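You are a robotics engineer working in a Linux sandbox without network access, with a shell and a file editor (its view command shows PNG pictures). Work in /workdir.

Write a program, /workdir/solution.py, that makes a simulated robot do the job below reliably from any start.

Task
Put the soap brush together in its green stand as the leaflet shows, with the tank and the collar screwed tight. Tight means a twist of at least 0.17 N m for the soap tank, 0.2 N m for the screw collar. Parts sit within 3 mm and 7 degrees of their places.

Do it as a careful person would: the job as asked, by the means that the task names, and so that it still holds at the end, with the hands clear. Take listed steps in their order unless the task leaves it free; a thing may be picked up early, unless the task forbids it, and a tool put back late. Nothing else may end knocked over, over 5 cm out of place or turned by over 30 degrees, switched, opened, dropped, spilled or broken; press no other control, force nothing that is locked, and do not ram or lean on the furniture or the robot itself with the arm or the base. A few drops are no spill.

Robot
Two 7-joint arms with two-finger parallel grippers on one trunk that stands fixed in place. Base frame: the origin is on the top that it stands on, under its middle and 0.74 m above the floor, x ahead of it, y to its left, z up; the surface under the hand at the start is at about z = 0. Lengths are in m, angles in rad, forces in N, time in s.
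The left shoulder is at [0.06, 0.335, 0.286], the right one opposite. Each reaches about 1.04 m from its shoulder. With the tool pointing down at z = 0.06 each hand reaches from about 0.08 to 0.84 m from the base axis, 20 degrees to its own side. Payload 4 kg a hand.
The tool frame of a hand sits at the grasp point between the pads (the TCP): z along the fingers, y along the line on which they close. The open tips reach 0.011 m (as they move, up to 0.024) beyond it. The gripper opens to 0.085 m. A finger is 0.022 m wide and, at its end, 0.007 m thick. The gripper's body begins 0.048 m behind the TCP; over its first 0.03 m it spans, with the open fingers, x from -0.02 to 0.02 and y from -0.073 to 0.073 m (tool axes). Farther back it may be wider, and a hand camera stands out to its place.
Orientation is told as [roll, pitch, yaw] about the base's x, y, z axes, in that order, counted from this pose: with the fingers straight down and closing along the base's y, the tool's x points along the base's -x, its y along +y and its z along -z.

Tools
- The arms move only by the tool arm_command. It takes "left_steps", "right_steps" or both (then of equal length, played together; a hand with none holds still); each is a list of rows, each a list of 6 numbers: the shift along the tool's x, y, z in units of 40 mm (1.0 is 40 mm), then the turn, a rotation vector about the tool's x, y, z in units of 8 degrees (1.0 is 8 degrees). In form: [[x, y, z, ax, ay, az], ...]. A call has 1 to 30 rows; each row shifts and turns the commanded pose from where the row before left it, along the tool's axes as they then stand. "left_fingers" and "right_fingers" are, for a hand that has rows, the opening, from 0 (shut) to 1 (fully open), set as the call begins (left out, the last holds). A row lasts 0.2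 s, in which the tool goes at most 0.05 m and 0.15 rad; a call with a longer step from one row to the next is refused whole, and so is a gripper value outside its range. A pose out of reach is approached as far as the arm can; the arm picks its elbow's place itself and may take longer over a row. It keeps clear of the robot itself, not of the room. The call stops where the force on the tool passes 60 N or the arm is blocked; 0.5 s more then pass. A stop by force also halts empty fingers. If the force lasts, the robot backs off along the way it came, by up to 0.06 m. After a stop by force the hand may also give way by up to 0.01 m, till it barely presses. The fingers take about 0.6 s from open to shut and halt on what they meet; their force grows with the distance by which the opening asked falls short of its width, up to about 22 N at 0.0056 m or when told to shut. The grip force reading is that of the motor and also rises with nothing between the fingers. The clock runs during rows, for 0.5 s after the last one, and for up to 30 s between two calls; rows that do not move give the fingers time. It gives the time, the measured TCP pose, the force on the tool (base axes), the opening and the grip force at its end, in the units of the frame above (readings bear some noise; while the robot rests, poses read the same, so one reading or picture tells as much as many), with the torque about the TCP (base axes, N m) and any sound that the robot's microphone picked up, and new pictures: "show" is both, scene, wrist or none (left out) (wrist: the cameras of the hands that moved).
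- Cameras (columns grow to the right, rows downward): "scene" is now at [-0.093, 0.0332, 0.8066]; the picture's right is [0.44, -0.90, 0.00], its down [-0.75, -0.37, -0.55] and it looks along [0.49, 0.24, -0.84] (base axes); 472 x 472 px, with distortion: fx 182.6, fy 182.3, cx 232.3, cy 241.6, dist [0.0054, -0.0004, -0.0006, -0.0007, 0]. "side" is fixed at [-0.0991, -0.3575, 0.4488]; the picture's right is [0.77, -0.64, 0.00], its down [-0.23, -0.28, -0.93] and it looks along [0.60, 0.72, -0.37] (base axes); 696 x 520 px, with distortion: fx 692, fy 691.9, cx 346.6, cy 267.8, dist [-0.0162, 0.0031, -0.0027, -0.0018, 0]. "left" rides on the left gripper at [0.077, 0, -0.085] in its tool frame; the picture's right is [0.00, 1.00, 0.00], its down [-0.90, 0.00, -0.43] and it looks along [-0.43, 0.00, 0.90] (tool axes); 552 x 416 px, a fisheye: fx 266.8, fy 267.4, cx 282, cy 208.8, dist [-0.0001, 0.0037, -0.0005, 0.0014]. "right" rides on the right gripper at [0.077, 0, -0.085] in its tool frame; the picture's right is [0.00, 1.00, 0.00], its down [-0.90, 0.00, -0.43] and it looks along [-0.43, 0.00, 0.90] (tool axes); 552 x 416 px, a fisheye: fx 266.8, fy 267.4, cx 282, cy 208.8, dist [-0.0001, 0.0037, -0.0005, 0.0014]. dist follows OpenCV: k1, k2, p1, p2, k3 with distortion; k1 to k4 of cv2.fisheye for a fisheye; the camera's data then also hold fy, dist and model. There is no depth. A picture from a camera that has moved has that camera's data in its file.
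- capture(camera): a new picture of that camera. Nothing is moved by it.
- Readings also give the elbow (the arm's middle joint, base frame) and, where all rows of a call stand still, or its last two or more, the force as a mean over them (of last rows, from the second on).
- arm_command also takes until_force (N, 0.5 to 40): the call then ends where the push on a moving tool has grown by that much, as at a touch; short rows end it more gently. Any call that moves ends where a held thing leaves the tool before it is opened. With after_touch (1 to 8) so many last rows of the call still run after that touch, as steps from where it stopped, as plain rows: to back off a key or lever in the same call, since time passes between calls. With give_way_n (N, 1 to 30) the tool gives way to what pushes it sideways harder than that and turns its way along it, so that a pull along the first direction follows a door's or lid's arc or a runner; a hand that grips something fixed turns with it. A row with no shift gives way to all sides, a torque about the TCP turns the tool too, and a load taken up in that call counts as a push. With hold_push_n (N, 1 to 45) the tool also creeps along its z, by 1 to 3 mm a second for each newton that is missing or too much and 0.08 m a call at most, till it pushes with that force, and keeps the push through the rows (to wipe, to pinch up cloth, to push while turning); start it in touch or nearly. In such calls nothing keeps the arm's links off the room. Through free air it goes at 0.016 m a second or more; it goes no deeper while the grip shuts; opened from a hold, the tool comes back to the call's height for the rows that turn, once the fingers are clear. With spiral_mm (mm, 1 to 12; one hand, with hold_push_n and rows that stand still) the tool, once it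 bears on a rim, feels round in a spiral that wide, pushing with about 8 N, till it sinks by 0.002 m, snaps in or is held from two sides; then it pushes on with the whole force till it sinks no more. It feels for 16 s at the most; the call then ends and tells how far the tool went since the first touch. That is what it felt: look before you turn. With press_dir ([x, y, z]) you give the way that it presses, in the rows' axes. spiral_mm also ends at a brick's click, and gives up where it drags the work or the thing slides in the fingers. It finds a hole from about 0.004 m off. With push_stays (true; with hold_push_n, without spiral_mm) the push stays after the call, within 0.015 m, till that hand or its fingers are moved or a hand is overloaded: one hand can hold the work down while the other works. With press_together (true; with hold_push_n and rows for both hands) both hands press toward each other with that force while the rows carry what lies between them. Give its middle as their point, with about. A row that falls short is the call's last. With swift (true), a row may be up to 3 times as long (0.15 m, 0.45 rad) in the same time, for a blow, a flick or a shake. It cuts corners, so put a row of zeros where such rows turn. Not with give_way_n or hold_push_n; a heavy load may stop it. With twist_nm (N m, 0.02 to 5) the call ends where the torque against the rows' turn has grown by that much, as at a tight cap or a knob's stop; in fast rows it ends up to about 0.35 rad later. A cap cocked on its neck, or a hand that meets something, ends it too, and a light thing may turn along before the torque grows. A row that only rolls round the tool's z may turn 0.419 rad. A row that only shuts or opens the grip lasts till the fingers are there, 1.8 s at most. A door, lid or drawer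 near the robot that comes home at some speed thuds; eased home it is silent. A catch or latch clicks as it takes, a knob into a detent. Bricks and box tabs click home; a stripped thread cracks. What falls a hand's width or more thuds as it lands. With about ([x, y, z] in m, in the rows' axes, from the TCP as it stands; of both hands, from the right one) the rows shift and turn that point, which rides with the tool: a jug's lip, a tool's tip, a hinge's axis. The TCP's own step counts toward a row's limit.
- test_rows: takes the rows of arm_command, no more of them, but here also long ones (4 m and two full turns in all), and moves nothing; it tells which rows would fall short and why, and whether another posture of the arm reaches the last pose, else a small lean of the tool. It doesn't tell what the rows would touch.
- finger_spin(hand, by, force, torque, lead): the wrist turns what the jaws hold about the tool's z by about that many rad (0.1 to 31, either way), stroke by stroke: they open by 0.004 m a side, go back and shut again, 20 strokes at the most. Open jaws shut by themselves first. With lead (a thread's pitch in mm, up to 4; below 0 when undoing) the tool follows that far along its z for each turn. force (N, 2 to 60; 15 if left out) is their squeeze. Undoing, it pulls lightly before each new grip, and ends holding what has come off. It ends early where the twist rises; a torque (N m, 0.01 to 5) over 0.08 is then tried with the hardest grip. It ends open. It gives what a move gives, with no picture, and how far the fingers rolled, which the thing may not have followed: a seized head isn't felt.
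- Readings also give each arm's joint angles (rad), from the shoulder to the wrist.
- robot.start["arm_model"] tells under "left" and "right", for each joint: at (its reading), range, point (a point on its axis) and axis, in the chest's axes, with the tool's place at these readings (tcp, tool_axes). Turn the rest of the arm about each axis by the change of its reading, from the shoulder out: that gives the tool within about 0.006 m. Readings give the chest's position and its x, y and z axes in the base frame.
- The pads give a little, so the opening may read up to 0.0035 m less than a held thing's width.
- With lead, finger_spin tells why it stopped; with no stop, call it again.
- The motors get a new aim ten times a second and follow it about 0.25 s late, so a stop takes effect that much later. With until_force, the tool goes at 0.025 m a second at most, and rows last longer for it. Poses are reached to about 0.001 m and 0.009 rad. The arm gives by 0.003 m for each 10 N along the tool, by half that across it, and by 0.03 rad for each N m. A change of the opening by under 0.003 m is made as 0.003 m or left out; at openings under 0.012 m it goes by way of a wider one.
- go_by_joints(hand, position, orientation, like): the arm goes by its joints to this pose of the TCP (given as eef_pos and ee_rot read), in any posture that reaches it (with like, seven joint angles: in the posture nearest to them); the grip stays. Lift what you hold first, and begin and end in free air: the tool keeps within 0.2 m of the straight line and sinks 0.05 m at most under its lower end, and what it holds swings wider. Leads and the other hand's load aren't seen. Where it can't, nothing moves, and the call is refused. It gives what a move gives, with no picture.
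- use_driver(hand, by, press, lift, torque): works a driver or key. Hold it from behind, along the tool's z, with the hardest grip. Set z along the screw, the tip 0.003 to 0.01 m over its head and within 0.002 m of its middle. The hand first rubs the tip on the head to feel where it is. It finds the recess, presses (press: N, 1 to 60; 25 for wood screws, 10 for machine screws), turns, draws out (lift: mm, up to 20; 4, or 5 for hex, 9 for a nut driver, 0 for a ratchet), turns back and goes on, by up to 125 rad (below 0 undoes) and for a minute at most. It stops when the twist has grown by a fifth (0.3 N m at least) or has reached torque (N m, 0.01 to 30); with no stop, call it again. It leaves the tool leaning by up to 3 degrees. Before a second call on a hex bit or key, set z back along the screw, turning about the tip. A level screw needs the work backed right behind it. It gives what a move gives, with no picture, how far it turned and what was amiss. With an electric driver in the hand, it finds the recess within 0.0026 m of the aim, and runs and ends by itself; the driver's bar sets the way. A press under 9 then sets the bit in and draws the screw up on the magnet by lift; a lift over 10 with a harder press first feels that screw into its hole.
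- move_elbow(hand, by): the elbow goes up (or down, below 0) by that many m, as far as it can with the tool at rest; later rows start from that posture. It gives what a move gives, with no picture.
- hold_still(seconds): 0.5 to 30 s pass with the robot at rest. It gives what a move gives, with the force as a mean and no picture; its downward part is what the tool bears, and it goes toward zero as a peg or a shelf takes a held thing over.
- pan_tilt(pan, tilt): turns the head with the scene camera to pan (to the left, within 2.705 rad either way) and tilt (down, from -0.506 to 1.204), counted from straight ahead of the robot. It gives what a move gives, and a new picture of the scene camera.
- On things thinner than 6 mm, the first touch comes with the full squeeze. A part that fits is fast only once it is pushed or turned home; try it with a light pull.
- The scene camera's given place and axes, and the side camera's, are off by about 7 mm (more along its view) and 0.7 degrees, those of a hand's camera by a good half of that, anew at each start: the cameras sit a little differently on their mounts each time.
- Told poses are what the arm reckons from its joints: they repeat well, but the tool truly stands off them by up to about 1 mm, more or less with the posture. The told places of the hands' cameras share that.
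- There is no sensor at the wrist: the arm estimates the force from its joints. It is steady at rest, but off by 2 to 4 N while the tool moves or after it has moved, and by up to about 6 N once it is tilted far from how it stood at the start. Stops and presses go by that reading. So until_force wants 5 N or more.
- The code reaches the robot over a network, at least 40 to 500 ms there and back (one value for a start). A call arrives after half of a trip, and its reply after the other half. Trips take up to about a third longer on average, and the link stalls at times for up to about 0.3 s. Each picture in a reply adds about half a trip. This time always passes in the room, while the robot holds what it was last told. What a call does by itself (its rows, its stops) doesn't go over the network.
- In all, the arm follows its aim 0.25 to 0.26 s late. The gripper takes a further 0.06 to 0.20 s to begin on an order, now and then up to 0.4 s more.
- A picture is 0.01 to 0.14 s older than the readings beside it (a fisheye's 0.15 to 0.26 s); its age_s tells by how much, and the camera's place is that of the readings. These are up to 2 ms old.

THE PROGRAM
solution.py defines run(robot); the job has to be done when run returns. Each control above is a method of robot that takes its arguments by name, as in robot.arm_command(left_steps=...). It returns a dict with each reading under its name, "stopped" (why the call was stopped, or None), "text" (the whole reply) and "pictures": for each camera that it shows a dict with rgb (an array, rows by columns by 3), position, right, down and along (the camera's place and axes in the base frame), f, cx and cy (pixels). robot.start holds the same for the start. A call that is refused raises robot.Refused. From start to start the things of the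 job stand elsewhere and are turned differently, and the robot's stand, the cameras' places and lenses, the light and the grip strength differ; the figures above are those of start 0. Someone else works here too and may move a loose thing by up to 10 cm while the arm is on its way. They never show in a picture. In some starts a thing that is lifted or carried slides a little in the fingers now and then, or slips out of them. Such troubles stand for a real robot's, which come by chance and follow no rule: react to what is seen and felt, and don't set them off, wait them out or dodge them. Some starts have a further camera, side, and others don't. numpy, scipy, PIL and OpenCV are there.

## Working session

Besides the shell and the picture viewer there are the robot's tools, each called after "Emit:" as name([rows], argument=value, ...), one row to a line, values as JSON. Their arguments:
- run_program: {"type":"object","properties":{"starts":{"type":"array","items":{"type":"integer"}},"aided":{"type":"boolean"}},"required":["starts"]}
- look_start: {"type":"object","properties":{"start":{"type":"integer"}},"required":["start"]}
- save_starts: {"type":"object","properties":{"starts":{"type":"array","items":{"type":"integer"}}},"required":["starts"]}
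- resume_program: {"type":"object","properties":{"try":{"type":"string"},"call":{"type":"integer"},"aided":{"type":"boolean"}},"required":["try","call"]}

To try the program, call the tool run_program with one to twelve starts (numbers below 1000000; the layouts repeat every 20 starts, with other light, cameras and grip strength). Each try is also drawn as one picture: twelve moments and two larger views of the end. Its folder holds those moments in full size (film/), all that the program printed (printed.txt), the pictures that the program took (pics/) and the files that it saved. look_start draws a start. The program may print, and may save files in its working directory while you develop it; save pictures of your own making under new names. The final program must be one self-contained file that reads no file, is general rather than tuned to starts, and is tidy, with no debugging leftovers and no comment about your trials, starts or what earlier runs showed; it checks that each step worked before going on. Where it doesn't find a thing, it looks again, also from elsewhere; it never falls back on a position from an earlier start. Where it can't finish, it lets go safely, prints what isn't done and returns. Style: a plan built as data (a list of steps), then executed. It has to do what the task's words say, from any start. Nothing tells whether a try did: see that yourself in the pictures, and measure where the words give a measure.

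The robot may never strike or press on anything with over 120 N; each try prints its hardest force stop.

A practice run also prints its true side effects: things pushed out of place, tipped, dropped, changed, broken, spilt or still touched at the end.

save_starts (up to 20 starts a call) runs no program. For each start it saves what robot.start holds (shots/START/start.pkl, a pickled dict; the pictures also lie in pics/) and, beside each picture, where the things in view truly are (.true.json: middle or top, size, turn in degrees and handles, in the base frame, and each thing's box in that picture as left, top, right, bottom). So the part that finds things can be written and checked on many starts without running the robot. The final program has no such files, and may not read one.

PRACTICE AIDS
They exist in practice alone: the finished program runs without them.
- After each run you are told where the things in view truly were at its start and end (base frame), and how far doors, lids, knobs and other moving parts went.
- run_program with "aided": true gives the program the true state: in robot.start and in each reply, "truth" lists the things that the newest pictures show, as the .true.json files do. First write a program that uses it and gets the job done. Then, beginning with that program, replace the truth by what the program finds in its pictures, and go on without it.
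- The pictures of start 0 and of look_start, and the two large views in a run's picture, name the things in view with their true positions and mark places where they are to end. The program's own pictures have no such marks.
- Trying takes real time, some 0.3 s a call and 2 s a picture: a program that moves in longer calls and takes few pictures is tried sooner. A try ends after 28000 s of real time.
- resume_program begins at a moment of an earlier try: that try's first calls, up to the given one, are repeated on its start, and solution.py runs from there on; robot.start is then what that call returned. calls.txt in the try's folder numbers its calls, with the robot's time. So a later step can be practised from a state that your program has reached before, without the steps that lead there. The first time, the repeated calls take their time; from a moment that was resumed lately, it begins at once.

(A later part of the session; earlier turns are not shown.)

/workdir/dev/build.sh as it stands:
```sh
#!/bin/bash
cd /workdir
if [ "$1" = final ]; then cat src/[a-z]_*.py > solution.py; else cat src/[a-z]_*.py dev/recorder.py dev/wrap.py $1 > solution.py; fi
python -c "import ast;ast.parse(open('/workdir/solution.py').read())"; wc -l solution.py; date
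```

Emit:
run_program(starts=[170,176,177,178,179,180], aided=true)

```text
start 170: the program ran to its end; ended at 599 s after 311 calls; force stops 0; side effects: none; picture: runs/046_start170/film.png
truly, at the start (base frame, m): brush stand middle [0.13, 0.03, 0.011], turned -154.0 degrees; bristle head middle [0.416, 0.122, 0.019], turned -32.0 degrees; soap valve middle [0.456, 0.221, 0.013], turned 148.0 degrees; pump spring middle [0.476, 0.071, 0.013], turned -177.0 degrees; pump piston middle [0.355, -0.059, 0.014], turned 76.0 degrees; pump button middle [0.428, -0.017, 0.01], turned -179.0 degrees; soap tank middle [0.273, -0.045, 0.026], turned 156.0 degrees; screw collar middle [0.247, 0.115, 0.007], turned -80.0 degrees; caddy divider middle [0.328, -0.193, 0.081], turned 0.0 degrees; plate hoop middle [0.328, -0.223, 0.052], turned -90.0 degrees; plate hoop middle [0.328, -0.253, 0.052], turned -90.0 degrees; plate hoop middle [0.328, -0.283, 0.052], turned -90.0 degrees; plate hoop middle [0.328, -0.313, 0.052], turned -90.0 degrees; short rail middle [0.458, -0.285, 0.005], turned -90.0 degrees; plate hoop middle [0.328, -0.343, 0.052], turned -90.0 degrees; hoop holder middle [0.328, -0.283, 0.026], turned -90.0 degrees
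truly, at the end (base frame, m): brush stand middle [0.13, 0.03, 0.011], turned -154.0 degrees; bristle head middle [0.129, 0.03, 0.025], turned -64.0 degrees; soap valve middle [0.128, 0.03, 0.047], turned 90.0 degrees; pump spring middle [0.128, 0.03, 0.063], turned 138.0 degrees; pump piston middle [0.128, 0.03, 0.08], turned 45.0 degrees; pump button middle [0.129, 0.029, 0.096], turned -152.0 degrees; soap tank middle [0.129, 0.03, 0.06], turned 140.0 degrees; screw collar middle [0.129, 0.03, 0.086], turned -98.0 degrees; plate hoop middle [0.328, -0.373, 0.052], turned -90.0 degrees; plate hoop middle [0.328, -0.343, 0.052], turned -90.0 degrees; plate hoop middle [0.328, -0.313, 0.052], turned -90.0 degrees; plate hoop middle [0.328, -0.283, 0.052], turned -90.0 degrees; salami slice middle [0.329, 0.51, 0.021], turned -90.0 degrees; drainer base middle [0.373, -0.575, 0.016], turned -90.0 degrees; olive slice middle [0.411, 0.51, 0.021], turned -90.0 degrees; plate hoop middle [0.328, -0.253, 0.052], turned -90.0 degrees
177 The soap tank is tightened to 0.68 N m.
298 The screw collar is tightened to 0.36 N m.
311 The brush is put together and screwed tight.
311 t=599 wall=868

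start 176: the program ran to its end; ended at 629 s after 335 calls; force stops 0; side effects: none; picture: runs/046_start176/film.png
truly, at the start (base frame, m): brush stand middle [0.428, 0.189, 0.011], turned -76.0 degrees; bristle head middle [0.276, 0.151, 0.019], turned -173.0 degrees; soap valve middle [0.338, 0.298, 0.013], turned -56.0 degrees; pump spring middle [0.311, 0.093, 0.013], turned -35.0 degrees; pump piston middle [0.391, 0.057, 0.014], turned -125.0 degrees; pump button middle [0.29, 0.031, 0.01], turned 69.0 degrees; soap tank middle [0.217, -0.028, 0.026], turned 97.0 degrees; screw collar middle [0.476, 0.032, 0.007], turned -117.0 degrees; caddy divider middle [0.328, -0.193, 0.081], turned 0.0 degrees; olive slice middle [0.411, 0.51, 0.021], turned -90.0 degrees; pesto dip middle [0.534, 0.475, 0.024], turned -90.0 degrees; salami slice middle [0.329, 0.51, 0.021], turned -90.0 degrees; serving board middle [0.429, 0.51, 0.005], turned -90.0 degrees; plate hoop middle [0.328, -0.223, 0.052], turned -90.0 degrees; garlic dip middle [0.494, 0.545, 0.024], turned -90.0 degrees; plate hoop middle [0.328, -0.253, 0.052], turned -90.0 degrees
truly, at the end (base frame, m): brush stand middle [0.428, 0.189, 0.011], turned -76.0 degrees; bristle head middle [0.429, 0.189, 0.025], turned -140.0 degrees; soap valve middle [0.429, 0.189, 0.047], turned -69.0 degrees; pump spring middle [0.429, 0.189, 0.063], turned -29.0 degrees; pump piston middle [0.429, 0.189, 0.08], turned -111.0 degrees; pump button middle [0.429, 0.189, 0.096], turned 67.0 degrees; soap tank middle [0.429, 0.189, 0.06], turned 146.0 degrees; screw collar middle [0.429, 0.189, 0.086], turned -119.0 degrees; plate hoop middle [0.328, -0.373, 0.052], turned -90.0 degrees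; plate hoop middle [0.328, -0.343, 0.052], turned -90.0 degrees; plate hoop middle [0.328, -0.313, 0.052], turned -90.0 degrees; plate hoop middle [0.328, -0.283, 0.052], turned -90.0 degrees; salami slice middle [0.329, 0.51, 0.021], turned -90.0 degrees; drainer base middle [0.373, -0.575, 0.016], turned -90.0 degrees; olive slice middle [0.411, 0.51, 0.021], turned -90.0 degrees; plate hoop middle [0.328, -0.253, 0.052], turned -90.0 degrees
65 Setback: the pump spring is not where it stood.
217 The soap tank is tightened to 0.64 N m.
323 The screw collar is tightened to 0.71 N m.
335 The brush is put together and screwed tight.
335 t=629 wall=806

start 177: the program ran to its end; ended at 570 s after 300 calls; force stops 0; side effects: none; picture: runs/046_start177/film.png
truly, at the start (base frame, m): brush stand middle [0.462, 0.207, 0.011], turned -2.0 degrees; bristle head middle [0.275, 0.308, 0.019], turned 91.0 degrees; soap valve middle [0.329, 0.091, 0.013], turned 39.0 degrees; pump spring middle [0.275, 0.015, 0.013], turned 145.0 degrees; pump piston middle [0.411, 0.077, 0.014], turned 50.0 degrees; pump button middle [0.339, -0.124, 0.01], turned 47.0 degrees; soap tank middle [0.398, -0.01, 0.026], turned -85.0 degrees; screw collar middle [0.483, 0.121, 0.007], turned -79.0 degrees; pesto dip middle [0.534, 0.475, 0.024], turned -90.0 degrees; garlic dip middle [0.494, 0.545, 0.024], turned -90.0 degrees; olive slice middle [0.411, 0.51, 0.021], turned -90.0 degrees; leaflet middle [0.637, 0.11, 0.133], turned -90.0 degrees; serving board middle [0.429, 0.51, 0.005], turned -90.0 degrees; caddy divider middle [0.328, -0.193, 0.081], turned 0.0 degrees; salami slice middle [0.329, 0.51, 0.021], turned -90.0 degrees; plate hoop middle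 [0.328, -0.223, 0.052], turned -90.0 degrees
truly, at the end (base frame, m): brush stand middle [0.462, 0.208, 0.011], turned -2.0 degrees; bristle head middle [0.463, 0.209, 0.025], turned 77.0 degrees; soap valve middle [0.463, 0.209, 0.047], turned 40.0 degrees; pump spring middle [0.463, 0.208, 0.063], turned 124.0 degrees; pump piston middle [0.463, 0.209, 0.08], turned 50.0 degrees; pump button middle [0.463, 0.209, 0.096], turned 58.0 degrees; soap tank middle [0.463, 0.209, 0.06], turned -69.0 degrees; screw collar middle [0.463, 0.209, 0.086], turned -102.0 degrees; plate hoop middle [0.328, -0.373, 0.052], turned -90.0 degrees; plate hoop middle [0.328, -0.343, 0.052], turned -90.0 degrees; plate hoop middle [0.328, -0.313, 0.052], turned -90.0 degrees; plate hoop middle [0.328, -0.283, 0.052], turned -90.0 degrees; salami slice middle [0.329, 0.51, 0.021], turned -90.0 degrees; drainer base middle [0.373, -0.575, 0.016], turned -90.0 degrees; olive slice middle [0.411, 0.51, 0.021], turned -90.0 degrees; plate hoop middle [0.328, -0.253, 0.052], turned -90.0 degrees
177 The soap tank is tightened to 0.37 N m.
286 The screw collar is tightened to 0.50 N m.
300 The brush is put together and screwed tight.
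300 t=570 wall=763

start 178: the program ran to its end; ended at 516 s after 304 calls; force stops 0; side effects: none; picture: runs/046_start178/film.png
truly, at the start (base frame, m): brush stand middle [0.119, 0.077, 0.011], turned 180.0 degrees; bristle head middle [0.453, 0.317, 0.019], turned -66.0 degrees; soap valve middle [0.309, 0.189, 0.013], turned 85.0 degrees; pump spring middle [0.427, 0.191, 0.013], turned 118.0 degrees; pump piston middle [0.294, -0.034, 0.014], turned 89.0 degrees; pump button middle [0.41, 0.019, 0.01], turned -78.0 degrees; soap tank middle [0.299, 0.063, 0.026], turned 176.0 degrees; screw collar middle [0.318, 0.244, 0.007], turned -89.0 degrees; caddy divider middle [0.328, -0.193, 0.081], turned 0.0 degrees; pesto dip middle [0.534, 0.475, 0.024], turned -90.0 degrees; plate hoop middle [0.328, -0.223, 0.052], turned -90.0 degrees; leaflet middle [0.62, 0.057, 0.133], turned -87.0 degrees; garlic dip middle [0.494, 0.545, 0.024], turned -90.0 degrees; plate hoop middle [0.328, -0.253, 0.052], turned -90.0 degrees; olive slice middle [0.411, 0.51, 0.021], turned -90.0 degrees; serving board middle [0.429, 0.51, 0.005], turned -90.0 degrees
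truly, at the end (base frame, m): brush stand middle [0.119, 0.076, 0.011], turned 180.0 degrees; bristle head middle [0.119, 0.076, 0.025], turned -133.0 degrees; soap valve middle [0.119, 0.075, 0.047], turned 69.0 degrees; pump spring middle [0.119, 0.075, 0.063], turned 74.0 degrees; pump piston middle [0.119, 0.075, 0.08], turned 76.0 degrees; pump button middle [0.119, 0.075, 0.096], turned -105.0 degrees; soap tank middle [0.119, 0.076, 0.06], turned 152.0 degrees; screw collar middle [0.119, 0.076, 0.086], turned -148.0 degrees; plate hoop middle [0.328, -0.373, 0.052], turned -90.0 degrees; plate hoop middle [0.328, -0.343, 0.052], turned -90.0 degrees; plate hoop middle [0.328, -0.313, 0.052], turned -90.0 degrees; plate hoop middle [0.328, -0.283, 0.052], turned -90.0 degrees; salami slice middle [0.329, 0.51, 0.021], turned -90.0 degrees; drainer base middle [0.373, -0.575, 0.016], turned -90.0 degrees; olive slice middle [0.411, 0.51, 0.021], turned -90.0 degrees; plate hoop middle [0.328, -0.253, 0.052], turned -90.0 degrees
180 The soap tank is tightened to 0.85 N m.
288 The screw collar is tightened to 0.41 N m.
304 The brush is put together and screwed tight.
304 t=516 wall=778

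start 179: the program ran to its end; ended at 710 s after 356 calls; force stops 0; side effects: none; picture: runs/046_start179/film.png
truly, at the start (base frame, m): brush stand middle [0.285, 0.287, 0.011], turned -47.0 degrees; bristle head middle [0.339, -0.02, 0.019], turned 76.0 degrees; soap valve middle [0.482, 0.168, 0.013], turned 7.0 degrees; pump spring middle [0.482, 0.036, 0.013], turned 110.0 degrees; pump piston middle [0.354, 0.145, 0.014], turned 39.0 degrees; pump button middle [0.417, 0.249, 0.01], turned -18.0 degrees; soap tank middle [0.283, 0.158, 0.026], turned 16.0 degrees; screw collar middle [0.433, 0.093, 0.007], turned -88.0 degrees; olive slice middle [0.411, 0.51, 0.021], turned -90.0 degrees; garlic dip middle [0.494, 0.545, 0.024], turned -90.0 degrees; pesto dip middle [0.534, 0.475, 0.024], turned -90.0 degrees; serving board middle [0.429, 0.51, 0.005], turned -90.0 degrees; salami slice middle [0.329, 0.51, 0.021], turned -90.0 degrees; caddy divider middle [0.328, -0.193, 0.081], turned 0.0 degrees; leaflet middle [0.637, 0.11, 0.133], turned -90.0 degrees; plate hoop middle [0.328, -0.223, 0.052], turned -90.0 degrees
truly, at the end (base frame, m): brush stand middle [0.285, 0.288, 0.011], turned -47.0 degrees; bristle head middle [0.284, 0.288, 0.025], turned 105.0 degrees; soap valve middle [0.284, 0.288, 0.047], turned 17.0 degrees; pump spring middle [0.283, 0.289, 0.063], turned 136.0 degrees; pump piston middle [0.284, 0.288, 0.08], turned 53.0 degrees; pump button middle [0.284, 0.289, 0.096], turned -22.0 degrees; soap tank middle [0.284, 0.288, 0.06], turned 14.0 degrees; screw collar middle [0.284, 0.288, 0.086], turned -75.0 degrees; plate hoop middle [0.328, -0.373, 0.052], turned -90.0 degrees; plate hoop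 middle [0.328, -0.343, 0.052], turned -90.0 degrees; plate hoop middle [0.328, -0.313, 0.052], turned -90.0 degrees; plate hoop middle [0.328, -0.283, 0.052], turned -90.0 degrees; salami slice middle [0.329, 0.51, 0.021], turned -90.0 degrees; drainer base middle [0.373, -0.575, 0.016], turned -90.0 degrees; olive slice middle [0.411, 0.51, 0.021], turned -90.0 degrees; plate hoop middle [0.328, -0.253, 0.052], turned -90.0 degrees
53 Setback: the soap valve is not where it stood.
231 The soap tank is tightened to 0.60 N m.
342 The screw collar is tightened to 0.45 N m.
356 The brush is put together and screwed tight.
356 t=710 wall=929

start 180: the program ran to its end; ended at 547 s after 323 calls; force stops 0; side effects: none; picture: runs/046_start180/film.png
truly, at the start (base frame, m): brush stand middle [0.35, 0.363, 0.011], turned 145.0 degrees; bristle head middle [0.213, 0.323, 0.019], turned 25.0 degrees; soap valve middle [0.331, 0.054, 0.013], turned -149.0 degrees; pump spring middle [0.197, 0.191, 0.013], turned 69.0 degrees; pump piston middle [0.44, 0.313, 0.014], turned -111.0 degrees; pump button middle [0.383, 0.204, 0.01], turned 48.0 degrees; soap tank middle [0.409, 0.106, 0.026], turned -127.0 degrees; screw collar middle [0.305, 0.244, 0.007], turned -36.0 degrees; caddy divider middle [0.328, -0.143, 0.081], turned 0.0 degrees; pesto dip middle [0.534, 0.525, 0.024], turned -90.0 degrees; olive slice middle [0.411, 0.56, 0.021], turned -90.0 degrees; garlic dip middle [0.494, 0.595, 0.024], turned -90.0 degrees; serving board middle [0.429, 0.56, 0.005], turned -90.0 degrees; plate hoop middle [0.328, -0.173, 0.052], turned -90.0 degrees; salami slice middle [0.329, 0.56, 0.021], turned -90.0 degrees; plate hoop middle [0.328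, -0.203, 0.052], turned -90.0 degrees
truly, at the end (base frame, m): brush stand middle [0.348, 0.367, 0.011], turned 148.0 degrees; bristle head middle [0.348, 0.368, 0.025], turned 11.0 degrees; soap valve middle [0.348, 0.368, 0.047], turned -101.0 degrees; pump spring middle [0.348, 0.369, 0.063], turned 55.0 degrees; pump piston middle [0.348, 0.368, 0.08], turned -109.0 degrees; pump button middle [0.348, 0.368, 0.096], turned 77.0 degrees; soap tank middle [0.348, 0.368, 0.06], turned -96.0 degrees; screw collar middle [0.348, 0.368, 0.086], turned -35.0 degrees; plate hoop middle [0.328, -0.323, 0.052], turned -90.0 degrees; salami slice middle [0.329, 0.56, 0.021], turned -90.0 degrees; plate hoop middle [0.328, -0.293, 0.052], turned -90.0 degrees; drainer base middle [0.373, -0.525, 0.016], turned -90.0 degrees; olive slice middle [0.411, 0.56, 0.021], turned -90.0 degrees; plate hoop middle [0.328, -0.263, 0.052], turned -90.0 degrees; garlic dip middle [0.494, 0.595, 0.024], turned -90.0 degrees; serving board middle [0.429, 0.56, 0.005], turned -90.0 degrees
207 The soap tank is tightened to 0.94 N m.
311 The screw collar is tightened to 0.54 N m.
323 The brush is put together and screwed tight.
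323 t=547 wall=745
```

```bash
cd /workdir && dev/build.sh final && cp solution.py /tmp/final_v2.py && python -m pyflakes solution.py 2>&1 | head; awk 'length>120' solution.py | wc -l; grep -n -i -E "truth|open\(|pickle|start [0-9]|trial|debug|earlier run" solution.py | head; sed -n 1,60p solution.py
```

```text
1720 solution.py
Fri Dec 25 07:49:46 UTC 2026
python3.13: No module named pyflakes
0
"""Puts the soap brush together in its stand and screws the tank and the collar tight.

The hand cameras survey the table, find each part by its tint and edges, and map what else stands there. The steps of
PLAN are then carried out in order, each checked by sight or feel. After a setback the hands are freed, the parts are
found again if need be, and the plan goes on from its first step that isn't done.
"""

import math
from collections import Counter, defaultdict
from contextlib import nullcontext, suppress
from dataclasses import dataclass
from functools import cache, cached_property
from itertools import combinations, pairwise, product

import cv2
import numpy as np
from scipy import ndimage
from scipy.optimize import least_squares
from scipy.spatial import ConvexHull
from scipy.spatial.transform import Rotation

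MM = 0.001
UP = np.array([0.0, 0.0, 1.0])
HANDS = ("left", "right")
HEADINGS = np.arange(24) * math.pi / 12


class Trouble(Exception):
    """A step cannot be carried out as things stand."""


class Lost(Trouble):
    """Something is not where it was thought to be."""


# ---------------------------------------------------------------- geometry

ZERO_TOOL = np.diag([-1.0, 1.0, -1.0])
FULL_OPENING = 0.085
UPPER, LINKS = 10, 20       # so many of an arm's spheres stand for its upper arm, and for all but its hand


def axes_from_angles(angles):
    return Rotation.from_euler("xyz", angles).as_matrix() @ ZERO_TOOL


def angles_from_axes(axes):
    return Rotation.from_matrix(axes @ ZERO_TOOL).as_euler("xyz")


def level(heading):
    return np.array([math.cos(heading), math.sin(heading), 0.0])


def tool_axes(heading, tilt=0.0):
    """Fingers down with the camera toward `heading`; `tilt` swings the fingers up toward that side."""
    x = math.cos(tilt) * level(heading) + math.sin(tilt) * UP
    z = math.sin(tilt) * level(heading) - math.cos(tilt) * UP
    return np.column_stack([x, np.cross(z, x), z])
```

Emit:
run_program(starts=[1010,1011,1012,1013,1014,1015,1016,1017,1018,1019,1020,1021])

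```text
start 1010: the program ran to its end; ended at 652 s after 338 calls; force stops 0; side effects: none; picture: runs/047_start1010/film.png
truly, at the start (base frame, m): brush stand middle [0.13, 0.03, 0.011], turned -154.0 degrees; bristle head middle [0.416, 0.122, 0.019], turned -32.0 degrees; soap valve middle [0.456, 0.221, 0.013], turned 148.0 degrees; pump spring middle [0.476, 0.071, 0.013], turned -177.0 degrees; pump piston middle [0.355, -0.059, 0.014], turned 76.0 degrees; pump button middle [0.428, -0.017, 0.01], turned -179.0 degrees; soap tank middle [0.273, -0.045, 0.026], turned 156.0 degrees; screw collar middle [0.247, 0.115, 0.007], turned -80.0 degrees; caddy divider middle [0.328, -0.193, 0.081], turned 0.0 degrees; plate hoop middle [0.328, -0.223, 0.052], turned -90.0 degrees; plate hoop middle [0.328, -0.253, 0.052], turned -90.0 degrees; pesto dip middle [0.534, 0.475, 0.024], turned -90.0 degrees; plate hoop middle [0.328, -0.283, 0.052], turned -90.0 degrees; plate hoop middle [0.328, -0.313, 0.052], turned -90.0 degrees; garlic dip middle [0.494, 0.545, 0.024], turned -90.0 degrees; olive slice middle [0.411, 0.51, 0.021], turned -90.0 degrees
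truly, at the end (base frame, m): brush stand middle [0.13, 0.03, 0.011], turned -154.0 degrees; bristle head middle [0.13, 0.031, 0.025], turned -66.0 degrees; soap valve middle [0.13, 0.031, 0.047], turned 98.0 degrees; pump spring middle [0.129, 0.031, 0.063], turned 142.0 degrees; pump piston middle [0.13, 0.031, 0.08], turned 62.0 degrees; pump button middle [0.13, 0.031, 0.096], turned 145.0 degrees; soap tank middle [0.13, 0.031, 0.06], turned 138.0 degrees; screw collar middle [0.13, 0.031, 0.086], turned -125.0 degrees; plate hoop middle [0.328, -0.373, 0.052], turned -90.0 degrees; plate hoop middle [0.328, -0.343, 0.052], turned -90.0 degrees; plate hoop middle [0.328, -0.313, 0.052], turned -90.0 degrees; plate hoop middle [0.328, -0.283, 0.052], turned -90.0 degrees; salami slice middle [0.329, 0.51, 0.021], turned -90.0 degrees; drainer base middle [0.373, -0.575, 0.016], turned -90.0 degrees; olive slice middle [0.411, 0.51, 0.021], turned -90.0 degrees; plate hoop middle [0.328, -0.253, 0.052], turned -90.0 degrees
The soap tank is tightened to 0.72 N m.
Setback: the pump button is not where it stood.
The screw collar is tightened to 0.45 N m.
The brush is put together and screwed tight.

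start 1011: the program ran to its end; ended at 898 s after 450 calls; force stops 0; side effects: none; picture: runs/047_start1011/film.png
truly, at the start (base frame, m): brush stand middle [0.186, 0.262, 0.011], turned -2.0 degrees; bristle head middle [0.352, 0.142, 0.019], turned 164.0 degrees; soap valve middle [0.324, 0.269, 0.013], turned -87.0 degrees; pump spring middle [0.505, 0.048, 0.013], turned 150.0 degrees; pump piston middle [0.394, 0.067, 0.014], turned -107.0 degrees; pump button middle [0.273, -0.024, 0.01], turned -122.0 degrees; soap tank middle [0.18, 0.042, 0.026], turned 142.0 degrees; screw collar middle [0.463, 0.238, 0.007], turned -36.0 degrees; garlic dip middle [0.494, 0.545, 0.024], turned -90.0 degrees; olive slice middle [0.411, 0.51, 0.021], turned -90.0 degrees; serving board middle [0.429, 0.51, 0.005], turned -90.0 degrees; caddy divider middle [0.328, -0.193, 0.081], turned 0.0 degrees; pesto dip middle [0.534, 0.475, 0.024], turned -90.0 degrees; salami slice middle [0.329, 0.51, 0.021], turned -90.0 degrees; plate hoop middle [0.328, -0.223, 0.052], turned -90.0 degrees; leaflet middle [0.637, 0.11, 0.133], turned -90.0 degrees
truly, at the end (base frame, m): brush stand middle [0.186, 0.262, 0.011], turned -2.0 degrees; bristle head middle [0.186, 0.263, 0.025], turned 101.0 degrees; soap valve middle [0.186, 0.263, 0.047], turned -79.0 degrees; pump spring middle [0.186, 0.264, 0.063], turned -175.0 degrees; pump piston middle [0.187, 0.263, 0.08], turned -79.0 degrees; pump button middle [0.186, 0.263, 0.096], turned -93.0 degrees; soap tank middle [0.186, 0.263, 0.06], turned 141.0 degrees; screw collar middle [0.186, 0.263, 0.086], turned -27.0 degrees; plate hoop middle [0.328, -0.373, 0.052], turned -90.0 degrees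; plate hoop middle [0.328, -0.343, 0.052], turned -90.0 degrees; plate hoop middle [0.328, -0.313, 0.052], turned -90.0 degrees; plate hoop middle [0.328, -0.283, 0.052], turned -90.0 degrees; salami slice middle [0.329, 0.51, 0.021], turned -90.0 degrees; drainer base middle [0.373, -0.575, 0.016], turned -90.0 degrees; olive slice middle [0.411, 0.51, 0.021], turned -90.0 degrees; long rail middle [0.226, -0.41, 0.005], turned -90.0 degrees
Setback: the right hand fell short of its aim (stopped in row 5 (right hand): the held thing left the tool; the commanded pose is now the measured one).
The soap tank is tightened to 0.60 N m.
The screw collar is tightened to 0.45 N m.
The brush is put together and screwed tight.

start 1012: the program ran to its end; ended at 621 s after 354 calls; force stops 0; side effects: none; picture: runs/047_start1012/film.png
truly, at the start (base frame, m): brush stand middle [0.244, 0.165, 0.011], turned 25.0 degrees; bristle head middle [0.316, 0.287, 0.019], turned 166.0 degrees; soap valve middle [0.248, 0.356, 0.013], turned 57.0 degrees; pump spring middle [0.383, 0.276, 0.013], turned 40.0 degrees; pump piston middle [0.429, 0.277, 0.014], turned -151.0 degrees; pump button middle [0.085, 0.22, 0.01], turned -93.0 degrees; soap tank middle [0.331, 0.041, 0.026], turned 174.0 degrees; screw collar middle [0.359, -0.033, 0.007], turned -17.0 degrees; garlic dip middle [0.444, 0.645, 0.024], turned -90.0 degrees; pesto dip middle [0.484, 0.575, 0.024], turned -90.0 degrees; olive slice middle [0.361, 0.61, 0.021], turned -90.0 degrees; serving board middle [0.379, 0.61, 0.005], turned -90.0 degrees; caddy divider middle [0.278, -0.093, 0.081], turned 0.0 degrees; salami slice middle [0.279, 0.61, 0.021], turned -90.0 degrees;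 plate hoop middle [0.278, -0.123, 0.052], turned -90.0 degrees; plate hoop middle [0.278, -0.153, 0.052], turned -90.0 degrees
truly, at the end (base frame, m): brush stand middle [0.243, 0.165, 0.011], turned 25.0 degrees; bristle head middle [0.243, 0.165, 0.025], turned 163.0 degrees; soap valve middle [0.243, 0.165, 0.047], turned 55.0 degrees; pump spring middle [0.242, 0.165, 0.063], turned 38.0 degrees; pump piston middle [0.243, 0.165, 0.08], turned -152.0 degrees; pump button middle [0.243, 0.165, 0.096], turned -109.0 degrees; soap tank middle [0.243, 0.165, 0.06], turned -175.0 degrees; screw collar middle [0.243, 0.165, 0.086], turned -14.0 degrees; olive slice middle [0.361, 0.61, 0.021], turned -90.0 degrees; salami slice middle [0.279, 0.61, 0.021], turned -90.0 degrees; drainer base middle [0.323, -0.475, 0.016], turned -90.0 degrees; garlic dip middle [0.444, 0.645, 0.024], turned -90.0 degrees; serving board middle [0.379, 0.61, 0.005], turned -90.0 degrees; plate hoop middle [0.278, -0.273, 0.052], turned -90.0 degrees; pesto dip middle [0.484, 0.575, 0.024], turned -90.0 degrees; leaflet middle [0.587, -0.475, 0.133], turned -90.0 degrees
Setback: the pump spring has slid in the fingers.
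The soap tank is tightened to 0.60 N m.
The screw collar is tightened to 0.54 N m.
The brush is put together and screwed tight.

start 1013: the program ran to its end; ended at 552 s after 303 calls; force stops 0; side effects: none; picture: runs/047_start1013/film.png
truly, at the start (base frame, m): brush stand middle [0.465, 0.295, 0.011], turned -95.0 degrees; bristle head middle [0.36, 0.255, 0.019], turned 49.0 degrees; soap valve middle [0.285, 0.233, 0.013], turned 62.0 degrees; pump spring middle [0.34, 0.066, 0.013], turned -41.0 degrees; pump piston middle [0.223, -0.031, 0.014], turned -30.0 degrees; pump button middle [0.369, -0.049, 0.01], turned 137.0 degrees; soap tank middle [0.255, 0.122, 0.026], turned 71.0 degrees; screw collar middle [0.343, 0.136, 0.007], turned 90.0 degrees; olive slice middle [0.411, 0.51, 0.021], turned -90.0 degrees; garlic dip middle [0.494, 0.545, 0.024], turned -90.0 degrees; salami slice middle [0.329, 0.51, 0.021], turned -90.0 degrees; caddy divider middle [0.328, -0.193, 0.081], turned 0.0 degrees; serving board middle [0.429, 0.51, 0.005], turned -90.0 degrees; leaflet middle [0.637, 0.11, 0.133], turned -90.0 degrees; pesto dip middle [0.534, 0.475, 0.024], turned -90.0 degrees; plate hoop middle [0.328, -0.223, 0.052], turned -90.0 degrees
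truly, at the end (base frame, m): brush stand middle [0.465, 0.295, 0.011], turned -95.0 degrees; bristle head middle [0.466, 0.295, 0.025], turned 64.0 degrees; soap valve middle [0.466, 0.295, 0.047], turned 73.0 degrees; pump spring middle [0.466, 0.295, 0.063], turned 21.0 degrees; pump piston middle [0.466, 0.295, 0.08], turned 28.0 degrees; pump button middle [0.466, 0.295, 0.096], turned 180.0 degrees; soap tank middle [0.466, 0.295, 0.06], turned 116.0 degrees; screw collar middle [0.466, 0.295, 0.086], turned 111.0 degrees; plate hoop middle [0.328, -0.373, 0.052], turned -90.0 degrees; plate hoop middle [0.328, -0.343, 0.052], turned -90.0 degrees; plate hoop middle [0.328, -0.313, 0.052], turned -90.0 degrees; plate hoop middle [0.328, -0.283, 0.052], turned -90.0 degrees; salami slice middle [0.329, 0.51, 0.021], turned -90.0 degrees; drainer base middle [0.373, -0.575, 0.016], turned -90.0 degrees; olive slice middle [0.411, 0.51, 0.021], turned -90.0 degrees; plate hoop middle [0.328, -0.253, 0.052], turned -90.0 degrees
The soap tank is tightened to 0.99 N m.
The screw collar is tightened to 0.51 N m.
The brush is put together and screwed tight.

start 1014: the program ran to its end; ended at 903 s after 489 calls; force stops 0; side effects: none; picture: runs/047_start1014/film.png
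truly, at the start (base frame, m): brush stand middle [0.217, 0.182, 0.011], turned -4.0 degrees; bristle head middle [0.231, 0.081, 0.019], turned -161.0 degrees; soap valve middle [0.443, 0.158, 0.013], turned -15.0 degrees; pump spring middle [0.299, 0.255, 0.013], turned 177.0 degrees; pump piston middle [0.337, -0.033, 0.014], turned -104.0 degrees; pump button middle [0.3, 0.203, 0.01], turned 115.0 degrees; soap tank middle [0.402, 0.092, 0.026], turned -11.0 degrees; screw collar middle [0.216, -0.107, 0.007], turned 157.0 degrees; leaflet middle [0.573, 0.126, 0.133], turned -90.0 degrees; pesto dip middle [0.484, 0.475, 0.024], turned -90.0 degrees; caddy divider middle [0.278, -0.193, 0.081], turned 0.0 degrees; olive slice middle [0.361, 0.51, 0.021], turned -90.0 degrees; serving board middle [0.379, 0.51, 0.005], turned -90.0 degrees; garlic dip middle [0.444, 0.545, 0.024], turned -90.0 degrees; plate hoop middle [0.278, -0.223, 0.052], turned -90.0 degrees; salami slice middle [0.279, 0.51, 0.021], turned -90.0 degrees
truly, at the end (base frame, m): brush stand middle [0.217, 0.182, 0.011], turned -4.0 degrees; bristle head middle [0.217, 0.182, 0.025], turned -163.0 degrees; soap valve middle [0.218, 0.183, 0.047], turned 1.0 degrees; pump spring middle [0.218, 0.183, 0.063], turned 177.0 degrees; pump piston middle [0.218, 0.183, 0.08], turned -87.0 degrees; pump button middle [0.218, 0.183, 0.096], turned 119.0 degrees; soap tank middle [0.217, 0.182, 0.06], turned 12.0 degrees; screw collar middle [0.217, 0.182, 0.086], turned 150.0 degrees; plate hoop middle [0.278, -0.373, 0.052], turned -90.0 degrees; plate hoop middle [0.278, -0.343, 0.052], turned -90.0 degrees; plate hoop middle [0.278, -0.313, 0.052], turned -90.0 degrees; plate hoop middle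 [0.278, -0.283, 0.052], turned -90.0 degrees; drainer base middle [0.323, -0.575, 0.016], turned -90.0 degrees; garlic dip middle [0.444, 0.545, 0.024], turned -90.0 degrees; olive slice middle [0.361, 0.51, 0.021], turned -90.0 degrees; salami slice middle [0.279, 0.51, 0.021], turned -90.0 degrees
Setback: the right hand fell short of its aim (stopped in row 8 (right hand): the held thing left the tool; the commanded pose is now the measured one).
Setback: the pump spring has slid in the fingers.
The soap tank is tightened to 0.66 N m.
Setback: the pump button is not where it stood.
The screw collar is tightened to 0.37 N m.
The brush is put together and screwed tight.

start 1015: the program ran to its end; ended at 618 s after 284 calls; force stops 0; side effects: none; picture: runs/047_start1015/film.png
truly, at the start (base frame, m): brush stand middle [0.337, -0.042, 0.011], turned -22.0 degrees; bristle head middle [0.296, 0.29, 0.019], turned 111.0 degrees; soap valve middle [0.454, 0.18, 0.013], turned -134.0 degrees; pump spring middle [0.508, 0.182, 0.013], turned 73.0 degrees; pump piston middle [0.288, 0.21, 0.014], turned -166.0 degrees; pump button middle [0.364, 0.168, 0.01], turned 179.0 degrees; soap tank middle [0.367, 0.102, 0.026], turned -18.0 degrees; screw collar middle [0.238, 0.057, 0.007], turned -11.0 degrees; caddy divider middle [0.328, -0.193, 0.081], turned 0.0 degrees; plate hoop middle [0.328, -0.223, 0.052], turned -90.0 degrees; plate hoop middle [0.328, -0.253, 0.052], turned -90.0 degrees; pesto dip middle [0.534, 0.475, 0.024], turned -90.0 degrees; plate hoop middle [0.328, -0.283, 0.052], turned -90.0 degrees; olive slice middle [0.411, 0.51, 0.021], turned -90.0 degrees; leaflet middle [0.637, 0.11, 0.133], turned -90.0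 degrees; serving board middle [0.429, 0.51, 0.005], turned -90.0 degrees
truly, at the end (base frame, m): brush stand middle [0.337, -0.043, 0.011], turned -21.0 degrees; bristle head middle [0.339, -0.042, 0.025], turned 96.0 degrees; soap valve middle [0.339, -0.043, 0.047], turned -126.0 degrees; pump spring middle [0.34, -0.042, 0.063], turned 73.0 degrees; pump piston middle [0.339, -0.042, 0.08], turned 165.0 degrees; pump button middle [0.339, -0.043, 0.096], turned 165.0 degrees; soap tank middle [0.339, -0.042, 0.06], turned -32.0 degrees; screw collar middle [0.339, -0.042, 0.086], turned -55.0 degrees; plate hoop middle [0.328, -0.373, 0.052], turned -90.0 degrees; plate hoop middle [0.328, -0.343, 0.052], turned -90.0 degrees; plate hoop middle [0.328, -0.313, 0.052], turned -90.0 degrees; plate hoop middle [0.328, -0.283, 0.052], turned -90.0 degrees; salami slice middle [0.329, 0.51, 0.021], turned -90.0 degrees; drainer base middle [0.373, -0.575, 0.016], turned -90.0 degrees; olive slice middle [0.411, 0.51, 0.021], turned -90.0 degrees; plate hoop middle [0.328, -0.253, 0.052], turned -90.0 degrees
The soap tank is tightened to 0.97 N m.
The screw collar is tightened to 0.62 N m.
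The brush is put together and screwed tight.

start 1016: the program ran to its end; ended at 491 s after 275 calls; force stops 0; side effects: none; picture: runs/047_start1016/film.png
truly, at the start (base frame, m): brush stand middle [0.428, 0.189, 0.011], turned -76.0 degrees; bristle head middle [0.276, 0.151, 0.019], turned -173.0 degrees; soap valve middle [0.338, 0.299, 0.013], turned -56.0 degrees; pump spring middle [0.311, 0.094, 0.013], turned -35.0 degrees; pump piston middle [0.391, 0.057, 0.014], turned -125.0 degrees; pump button middle [0.29, 0.031, 0.01], turned 69.0 degrees; soap tank middle [0.217, -0.028, 0.026], turned 97.0 degrees; screw collar middle [0.476, 0.032, 0.007], turned -117.0 degrees; garlic dip middle [0.494, 0.545, 0.024], turned -90.0 degrees; pesto dip middle [0.534, 0.475, 0.024], turned -90.0 degrees; olive slice middle [0.411, 0.51, 0.021], turned -90.0 degrees; caddy divider middle [0.328, -0.193, 0.081], turned 0.0 degrees; serving board middle [0.429, 0.51, 0.005], turned -90.0 degrees; salami slice middle [0.329, 0.51, 0.021], turned -90.0 degrees; plate hoop middle [0.328, -0.223, 0.052], turned -90.0 degrees; plate hoop middle [0.328, -0.253, 0.052], turned -90.0 degrees
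truly, at the end (base frame, m): brush stand middle [0.429, 0.19, 0.011], turned -75.0 degrees; bristle head middle [0.429, 0.191, 0.025], turned -145.0 degrees; soap valve middle [0.429, 0.192, 0.047], turned -73.0 degrees; pump spring middle [0.43, 0.192, 0.063], turned -8.0 degrees; pump piston middle [0.429, 0.192, 0.08], turned -112.0 degrees; pump button middle [0.43, 0.192, 0.096], turned 70.0 degrees; soap tank middle [0.429, 0.191, 0.06], turned 139.0 degrees; screw collar middle [0.429, 0.191, 0.086], turned -112.0 degrees; plate hoop middle [0.328, -0.373, 0.052], turned -90.0 degrees; plate hoop middle [0.328, -0.343, 0.052], turned -90.0 degrees; plate hoop middle [0.328, -0.313, 0.052], turned -90.0 degrees; plate hoop middle [0.328, -0.283, 0.052], turned -90.0 degrees; salami slice middle [0.329, 0.51, 0.021], turned -90.0 degrees; drainer base middle [0.373, -0.575, 0.016], turned -90.0 degrees; olive slice middle [0.411, 0.51, 0.021], turned -90.0 degrees; plate hoop middle [0.328, -0.253, 0.052], turned -90.0 degrees
The soap tank is tightened to 0.60 N m.
The screw collar is tightened to 0.51 N m.
The brush is put together and screwed tight.

start 1017: the program ran to its end; ended at 570 s after 295 calls; force stops 0; side effects: none; picture: runs/047_start1017/film.png
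truly, at the start (base frame, m): brush stand middle [0.462, 0.207, 0.011], turned -2.0 degrees; bristle head middle [0.275, 0.308, 0.019], turned 91.0 degrees; soap valve middle [0.329, 0.091, 0.013], turned 39.0 degrees; pump spring middle [0.275, 0.015, 0.013], turned 145.0 degrees; pump piston middle [0.411, 0.077, 0.014], turned 50.0 degrees; pump button middle [0.339, -0.124, 0.01], turned 47.0 degrees; soap tank middle [0.398, -0.01, 0.026], turned -85.0 degrees; screw collar middle [0.483, 0.121, 0.007], turned -79.0 degrees; leaflet middle [0.637, 0.11, 0.133], turned -90.0 degrees; caddy divider middle [0.328, -0.193, 0.081], turned 0.0 degrees; plate hoop middle [0.328, -0.223, 0.052], turned -90.0 degrees; short rail middle [0.51, -0.285, 0.005], turned -90.0 degrees; short rail middle [0.458, -0.285, 0.005], turned -90.0 degrees; plate hoop middle [0.328, -0.253, 0.052], turned -90.0 degrees; pesto dip middle [0.534, 0.475, 0.024], turned -90.0 degrees; plate hoop middle [0.328, -0.283, 0.052], turned -90.0 degrees
truly, at the end (base frame, m): brush stand middle [0.463, 0.207, 0.011], turned -2.0 degrees; bristle head middle [0.464, 0.209, 0.025], turned 77.0 degrees; soap valve middle [0.464, 0.209, 0.047], turned 45.0 degrees; pump spring middle [0.464, 0.209, 0.063], turned 148.0 degrees; pump piston middle [0.464, 0.209, 0.08], turned 53.0 degrees; pump button middle [0.464, 0.209, 0.096], turned 60.0 degrees; soap tank middle [0.464, 0.209, 0.06], turned -69.0 degrees; screw collar middle [0.464, 0.209, 0.086], turned -89.0 degrees; plate hoop middle [0.328, -0.373, 0.052], turned -90.0 degrees; plate hoop middle [0.328, -0.343, 0.052], turned -90.0 degrees; plate hoop middle [0.328, -0.313, 0.052], turned -90.0 degrees; plate hoop middle [0.328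, -0.283, 0.052], turned -90.0 degrees; salami slice middle [0.329, 0.51, 0.021], turned -90.0 degrees; drainer base middle [0.373, -0.575, 0.016], turned -90.0 degrees; olive slice middle [0.411, 0.51, 0.021], turned -90.0 degrees; plate hoop middle [0.328, -0.253, 0.052], turned -90.0 degrees
The soap tank is tightened to 0.43 N m.
The screw collar is tightened to 0.52 N m.
The brush is put together and screwed tight.

start 1018: the program ran to its end; ended at 557 s after 299 calls; force stops 0; side effects: none; picture: runs/047_start1018/film.png
truly, at the start (base frame, m): brush stand middle [0.119, 0.077, 0.011], turned 180.0 degrees; bristle head middle [0.453, 0.317, 0.019], turned -66.0 degrees; soap valve middle [0.309, 0.189, 0.013], turned 85.0 degrees; pump spring middle [0.427, 0.191, 0.013], turned 118.0 degrees; pump piston middle [0.294, -0.034, 0.014], turned 89.0 degrees; pump button middle [0.41, 0.019, 0.01], turned -78.0 degrees; soap tank middle [0.299, 0.063, 0.026], turned 176.0 degrees; screw collar middle [0.318, 0.244, 0.007], turned -89.0 degrees; caddy divider middle [0.328, -0.193, 0.081], turned 0.0 degrees; pesto dip middle [0.534, 0.475, 0.024], turned -90.0 degrees; plate hoop middle [0.328, -0.223, 0.052], turned -90.0 degrees; olive slice middle [0.411, 0.51, 0.021], turned -90.0 degrees; garlic dip middle [0.494, 0.545, 0.024], turned -90.0 degrees; serving board middle [0.429, 0.51, 0.005], turned -90.0 degrees; plate hoop middle [0.328, -0.253, 0.052], turned -90.0 degrees; salami slice middle [0.329, 0.51, 0.021], turned -90.0 degrees
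truly, at the end (base frame, m): brush stand middle [0.119, 0.077, 0.011], turned 180.0 degrees; bristle head middle [0.12, 0.077, 0.025], turned -136.0 degrees; soap valve middle [0.119, 0.077, 0.047], turned 26.0 degrees; pump spring middle [0.12, 0.077, 0.063], turned 74.0 degrees; pump piston middle [0.12, 0.077, 0.08], turned 76.0 degrees; pump button middle [0.119, 0.077, 0.096], turned -110.0 degrees; soap tank middle [0.12, 0.077, 0.06], turned 147.0 degrees; screw collar middle [0.12, 0.077, 0.086], turned -150.0 degrees; plate hoop middle [0.328, -0.373, 0.052], turned -90.0 degrees; plate hoop middle [0.328, -0.343, 0.052], turned -90.0 degrees; plate hoop middle [0.328, -0.313, 0.052], turned -90.0 degrees; plate hoop middle [0.328, -0.283, 0.052], turned -90.0 degrees; salami slice middle [0.329, 0.51, 0.021], turned -90.0 degrees; drainer base middle [0.373, -0.575, 0.016], turned -90.0 degrees; plate hoop middle [0.328, -0.253, 0.052], turned -90.0 degrees; long rail middle [0.226, -0.41, 0.005], turned -90.0 degrees
The soap tank is tightened to 0.47 N m.
The screw collar is tightened to 0.45 N m.
The brush is put together and screwed tight.

start 1019: the program ran to its end; ended at 571 s after 308 calls; force stops 0; side effects: none; picture: runs/047_start1019/film.png
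truly, at the start (base frame, m): brush stand middle [0.285, 0.287, 0.011], turned -47.0 degrees; bristle head middle [0.339, -0.02, 0.019], turned 76.0 degrees; soap valve middle [0.482, 0.168, 0.013], turned 7.0 degrees; pump spring middle [0.482, 0.036, 0.013], turned 110.0 degrees; pump piston middle [0.354, 0.145, 0.014], turned 39.0 degrees; pump button middle [0.417, 0.249, 0.01], turned -18.0 degrees; soap tank middle [0.283, 0.158, 0.026], turned 16.0 degrees; screw collar middle [0.433, 0.093, 0.007], turned -88.0 degrees; olive slice middle [0.411, 0.51, 0.021], turned -90.0 degrees; garlic dip middle [0.494, 0.545, 0.024], turned -90.0 degrees; serving board middle [0.429, 0.51, 0.005], turned -90.0 degrees; salami slice middle [0.329, 0.51, 0.021], turned -90.0 degrees; pesto dip middle [0.534, 0.475, 0.024], turned -90.0 degrees; caddy divider middle [0.328, -0.193, 0.081], turned 0.0 degrees; plate hoop middle [0.328, -0.223, 0.052], turned -90.0 degrees; leaflet middle [0.637, 0.11, 0.133], turned -90.0 degrees
truly, at the end (base frame, m): brush stand middle [0.285, 0.287, 0.011], turned -47.0 degrees; bristle head middle [0.285, 0.286, 0.025], turned 104.0 degrees; soap valve middle [0.285, 0.285, 0.047], turned 26.0 degrees; pump spring middle [0.285, 0.285, 0.063], turned 138.0 degrees; pump piston middle [0.285, 0.285, 0.08], turned 49.0 degrees; pump button middle [0.285, 0.286, 0.096], turned -25.0 degrees; soap tank middle [0.285, 0.286, 0.06], turned 14.0 degrees; screw collar middle [0.285, 0.286, 0.086], turned -78.0 degrees; plate hoop middle [0.328, -0.373, 0.052], turned -90.0 degrees; plate hoop middle [0.328, -0.343, 0.052], turned -90.0 degrees; plate hoop middle [0.328, -0.313, 0.052], turned -90.0 degrees; plate hoop middle [0.328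, -0.283, 0.052], turned -90.0 degrees; salami slice middle [0.329, 0.51, 0.021], turned -90.0 degrees; drainer base middle [0.373, -0.575, 0.016], turned -90.0 degrees; olive slice middle [0.411, 0.51, 0.021], turned -90.0 degrees; plate hoop middle [0.328, -0.253, 0.052], turned -90.0 degrees
The soap tank is tightened to 0.40 N m.
The screw collar is tightened to 0.41 N m.
The brush is put together and screwed tight.

start 1020: the program ran to its end; ended at 539 s after 309 calls; force stops 0; side effects: none; picture: runs/047_start1020/film.png
truly, at the start (base frame, m): brush stand middle [0.35, 0.363, 0.011], turned 145.0 degrees; bristle head middle [0.213, 0.323, 0.019], turned 25.0 degrees; soap valve middle [0.331, 0.054, 0.013], turned -149.0 degrees; pump spring middle [0.197, 0.191, 0.013], turned 69.0 degrees; pump piston middle [0.44, 0.313, 0.014], turned -111.0 degrees; pump button middle [0.383, 0.204, 0.01], turned 48.0 degrees; soap tank middle [0.409, 0.106, 0.026], turned -127.0 degrees; screw collar middle [0.305, 0.244, 0.007], turned -36.0 degrees; garlic dip middle [0.494, 0.595, 0.024], turned -90.0 degrees; olive slice middle [0.411, 0.56, 0.021], turned -90.0 degrees; serving board middle [0.429, 0.56, 0.005], turned -90.0 degrees; pesto dip middle [0.534, 0.525, 0.024], turned -90.0 degrees; salami slice middle [0.329, 0.56, 0.021], turned -90.0 degrees; caddy divider middle [0.328, -0.143, 0.081], turned 0.0 degrees; plate hoop middle [0.328, -0.173, 0.052], turned -90.0 degrees; plate hoop middle [0.328, -0.203, 0.052], turned -90.0 degrees
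truly, at the end (base frame, m): brush stand middle [0.349, 0.365, 0.011], turned 145.0 degrees; bristle head middle [0.349, 0.366, 0.025], turned 8.0 degrees; soap valve middle [0.349, 0.366, 0.047], turned -104.0 degrees; pump spring middle [0.349, 0.366, 0.063], turned 52.0 degrees; pump piston middle [0.349, 0.366, 0.08], turned -113.0 degrees; pump button middle [0.349, 0.366, 0.096], turned 78.0 degrees; soap tank middle [0.349, 0.366, 0.06], turned -96.0 degrees; screw collar middle [0.349, 0.366, 0.086], turned -35.0 degrees; plate hoop middle [0.328, -0.323, 0.052], turned -90.0 degrees; salami slice middle [0.329, 0.56, 0.021], turned -90.0 degrees; plate hoop middle [0.328, -0.293, 0.052], turned -90.0 degrees; drainer base middle [0.373, -0.525, 0.016], turned -90.0 degrees; olive slice middle [0.411, 0.56, 0.021], turned -90.0 degrees; plate hoop middle [0.328, -0.263, 0.052], turned -90.0 degrees; garlic dip middle [0.494, 0.595, 0.024], turned -90.0 degrees; serving board middle [0.429, 0.56, 0.005], turned -90.0 degrees
The soap tank is tightened to 0.87 N m.
The screw collar is tightened to 0.40 N m.
The brush is put together and screwed tight.

start 1021: the program ran to its end; ended at 495 s after 283 calls; force stops 0; side effects: none; picture: runs/047_start1021/film.png
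truly, at the start (base frame, m): brush stand middle [0.356, 0.03, 0.011], turned 89.0 degrees; bristle head middle [0.363, 0.286, 0.019], turned 152.0 degrees; soap valve middle [0.434, 0.127, 0.013], turned -74.0 degrees; pump spring middle [0.233, 0.137, 0.013], turned -22.0 degrees; pump piston middle [0.391, 0.127, 0.014], turned 34.0 degrees; pump button middle [0.264, 0.062, 0.01], turned -56.0 degrees; soap tank middle [0.199, -0.014, 0.026], turned 46.0 degrees; screw collar middle [0.397, -0.071, 0.007], turned -70.0 degrees; caddy divider middle [0.328, -0.193, 0.081], turned 0.0 degrees; pesto dip middle [0.534, 0.475, 0.024], turned -90.0 degrees; olive slice middle [0.411, 0.51, 0.021], turned -90.0 degrees; plate hoop middle [0.328, -0.223, 0.052], turned -90.0 degrees; serving board middle [0.429, 0.51, 0.005], turned -90.0 degrees; leaflet middle [0.611, 0.09, 0.133], turned -89.0 degrees; plate hoop middle [0.328, -0.253, 0.052], turned -90.0 degrees; salami slice middle [0.329, 0.51, 0.021], turned -90.0 degrees
truly, at the end (base frame, m): brush stand middle [0.356, 0.03, 0.011], turned 89.0 degrees; bristle head middle [0.356, 0.03, 0.025], turned 122.0 degrees; soap valve middle [0.356, 0.031, 0.047], turned -88.0 degrees; pump spring middle [0.356, 0.03, 0.063], turned -21.0 degrees; pump piston middle [0.356, 0.03, 0.08], turned 20.0 degrees; pump button middle [0.355, 0.03, 0.096], turned -58.0 degrees; soap tank middle [0.356, 0.03, 0.06], turned 76.0 degrees; screw collar middle [0.356, 0.03, 0.086], turned -82.0 degrees; plate hoop middle [0.328, -0.373, 0.052], turned -90.0 degrees; plate hoop middle [0.328, -0.343, 0.052], turned -90.0 degrees; plate hoop middle [0.328, -0.313, 0.052], turned -90.0 degrees; plate hoop middle [0.328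, -0.283, 0.052], turned -90.0 degrees; drainer base middle [0.373, -0.575, 0.016], turned -90.0 degrees; salami slice middle [0.329, 0.51, 0.021], turned -90.0 degrees; long rail middle [0.226, -0.41, 0.005], turned -90.0 degrees; olive slice middle [0.411, 0.51, 0.021], turned -90.0 degrees
The soap tank is tightened to 1.04 N m.
The screw collar is tightened to 0.48 N m.
The brush is put together and screwed tight.
```

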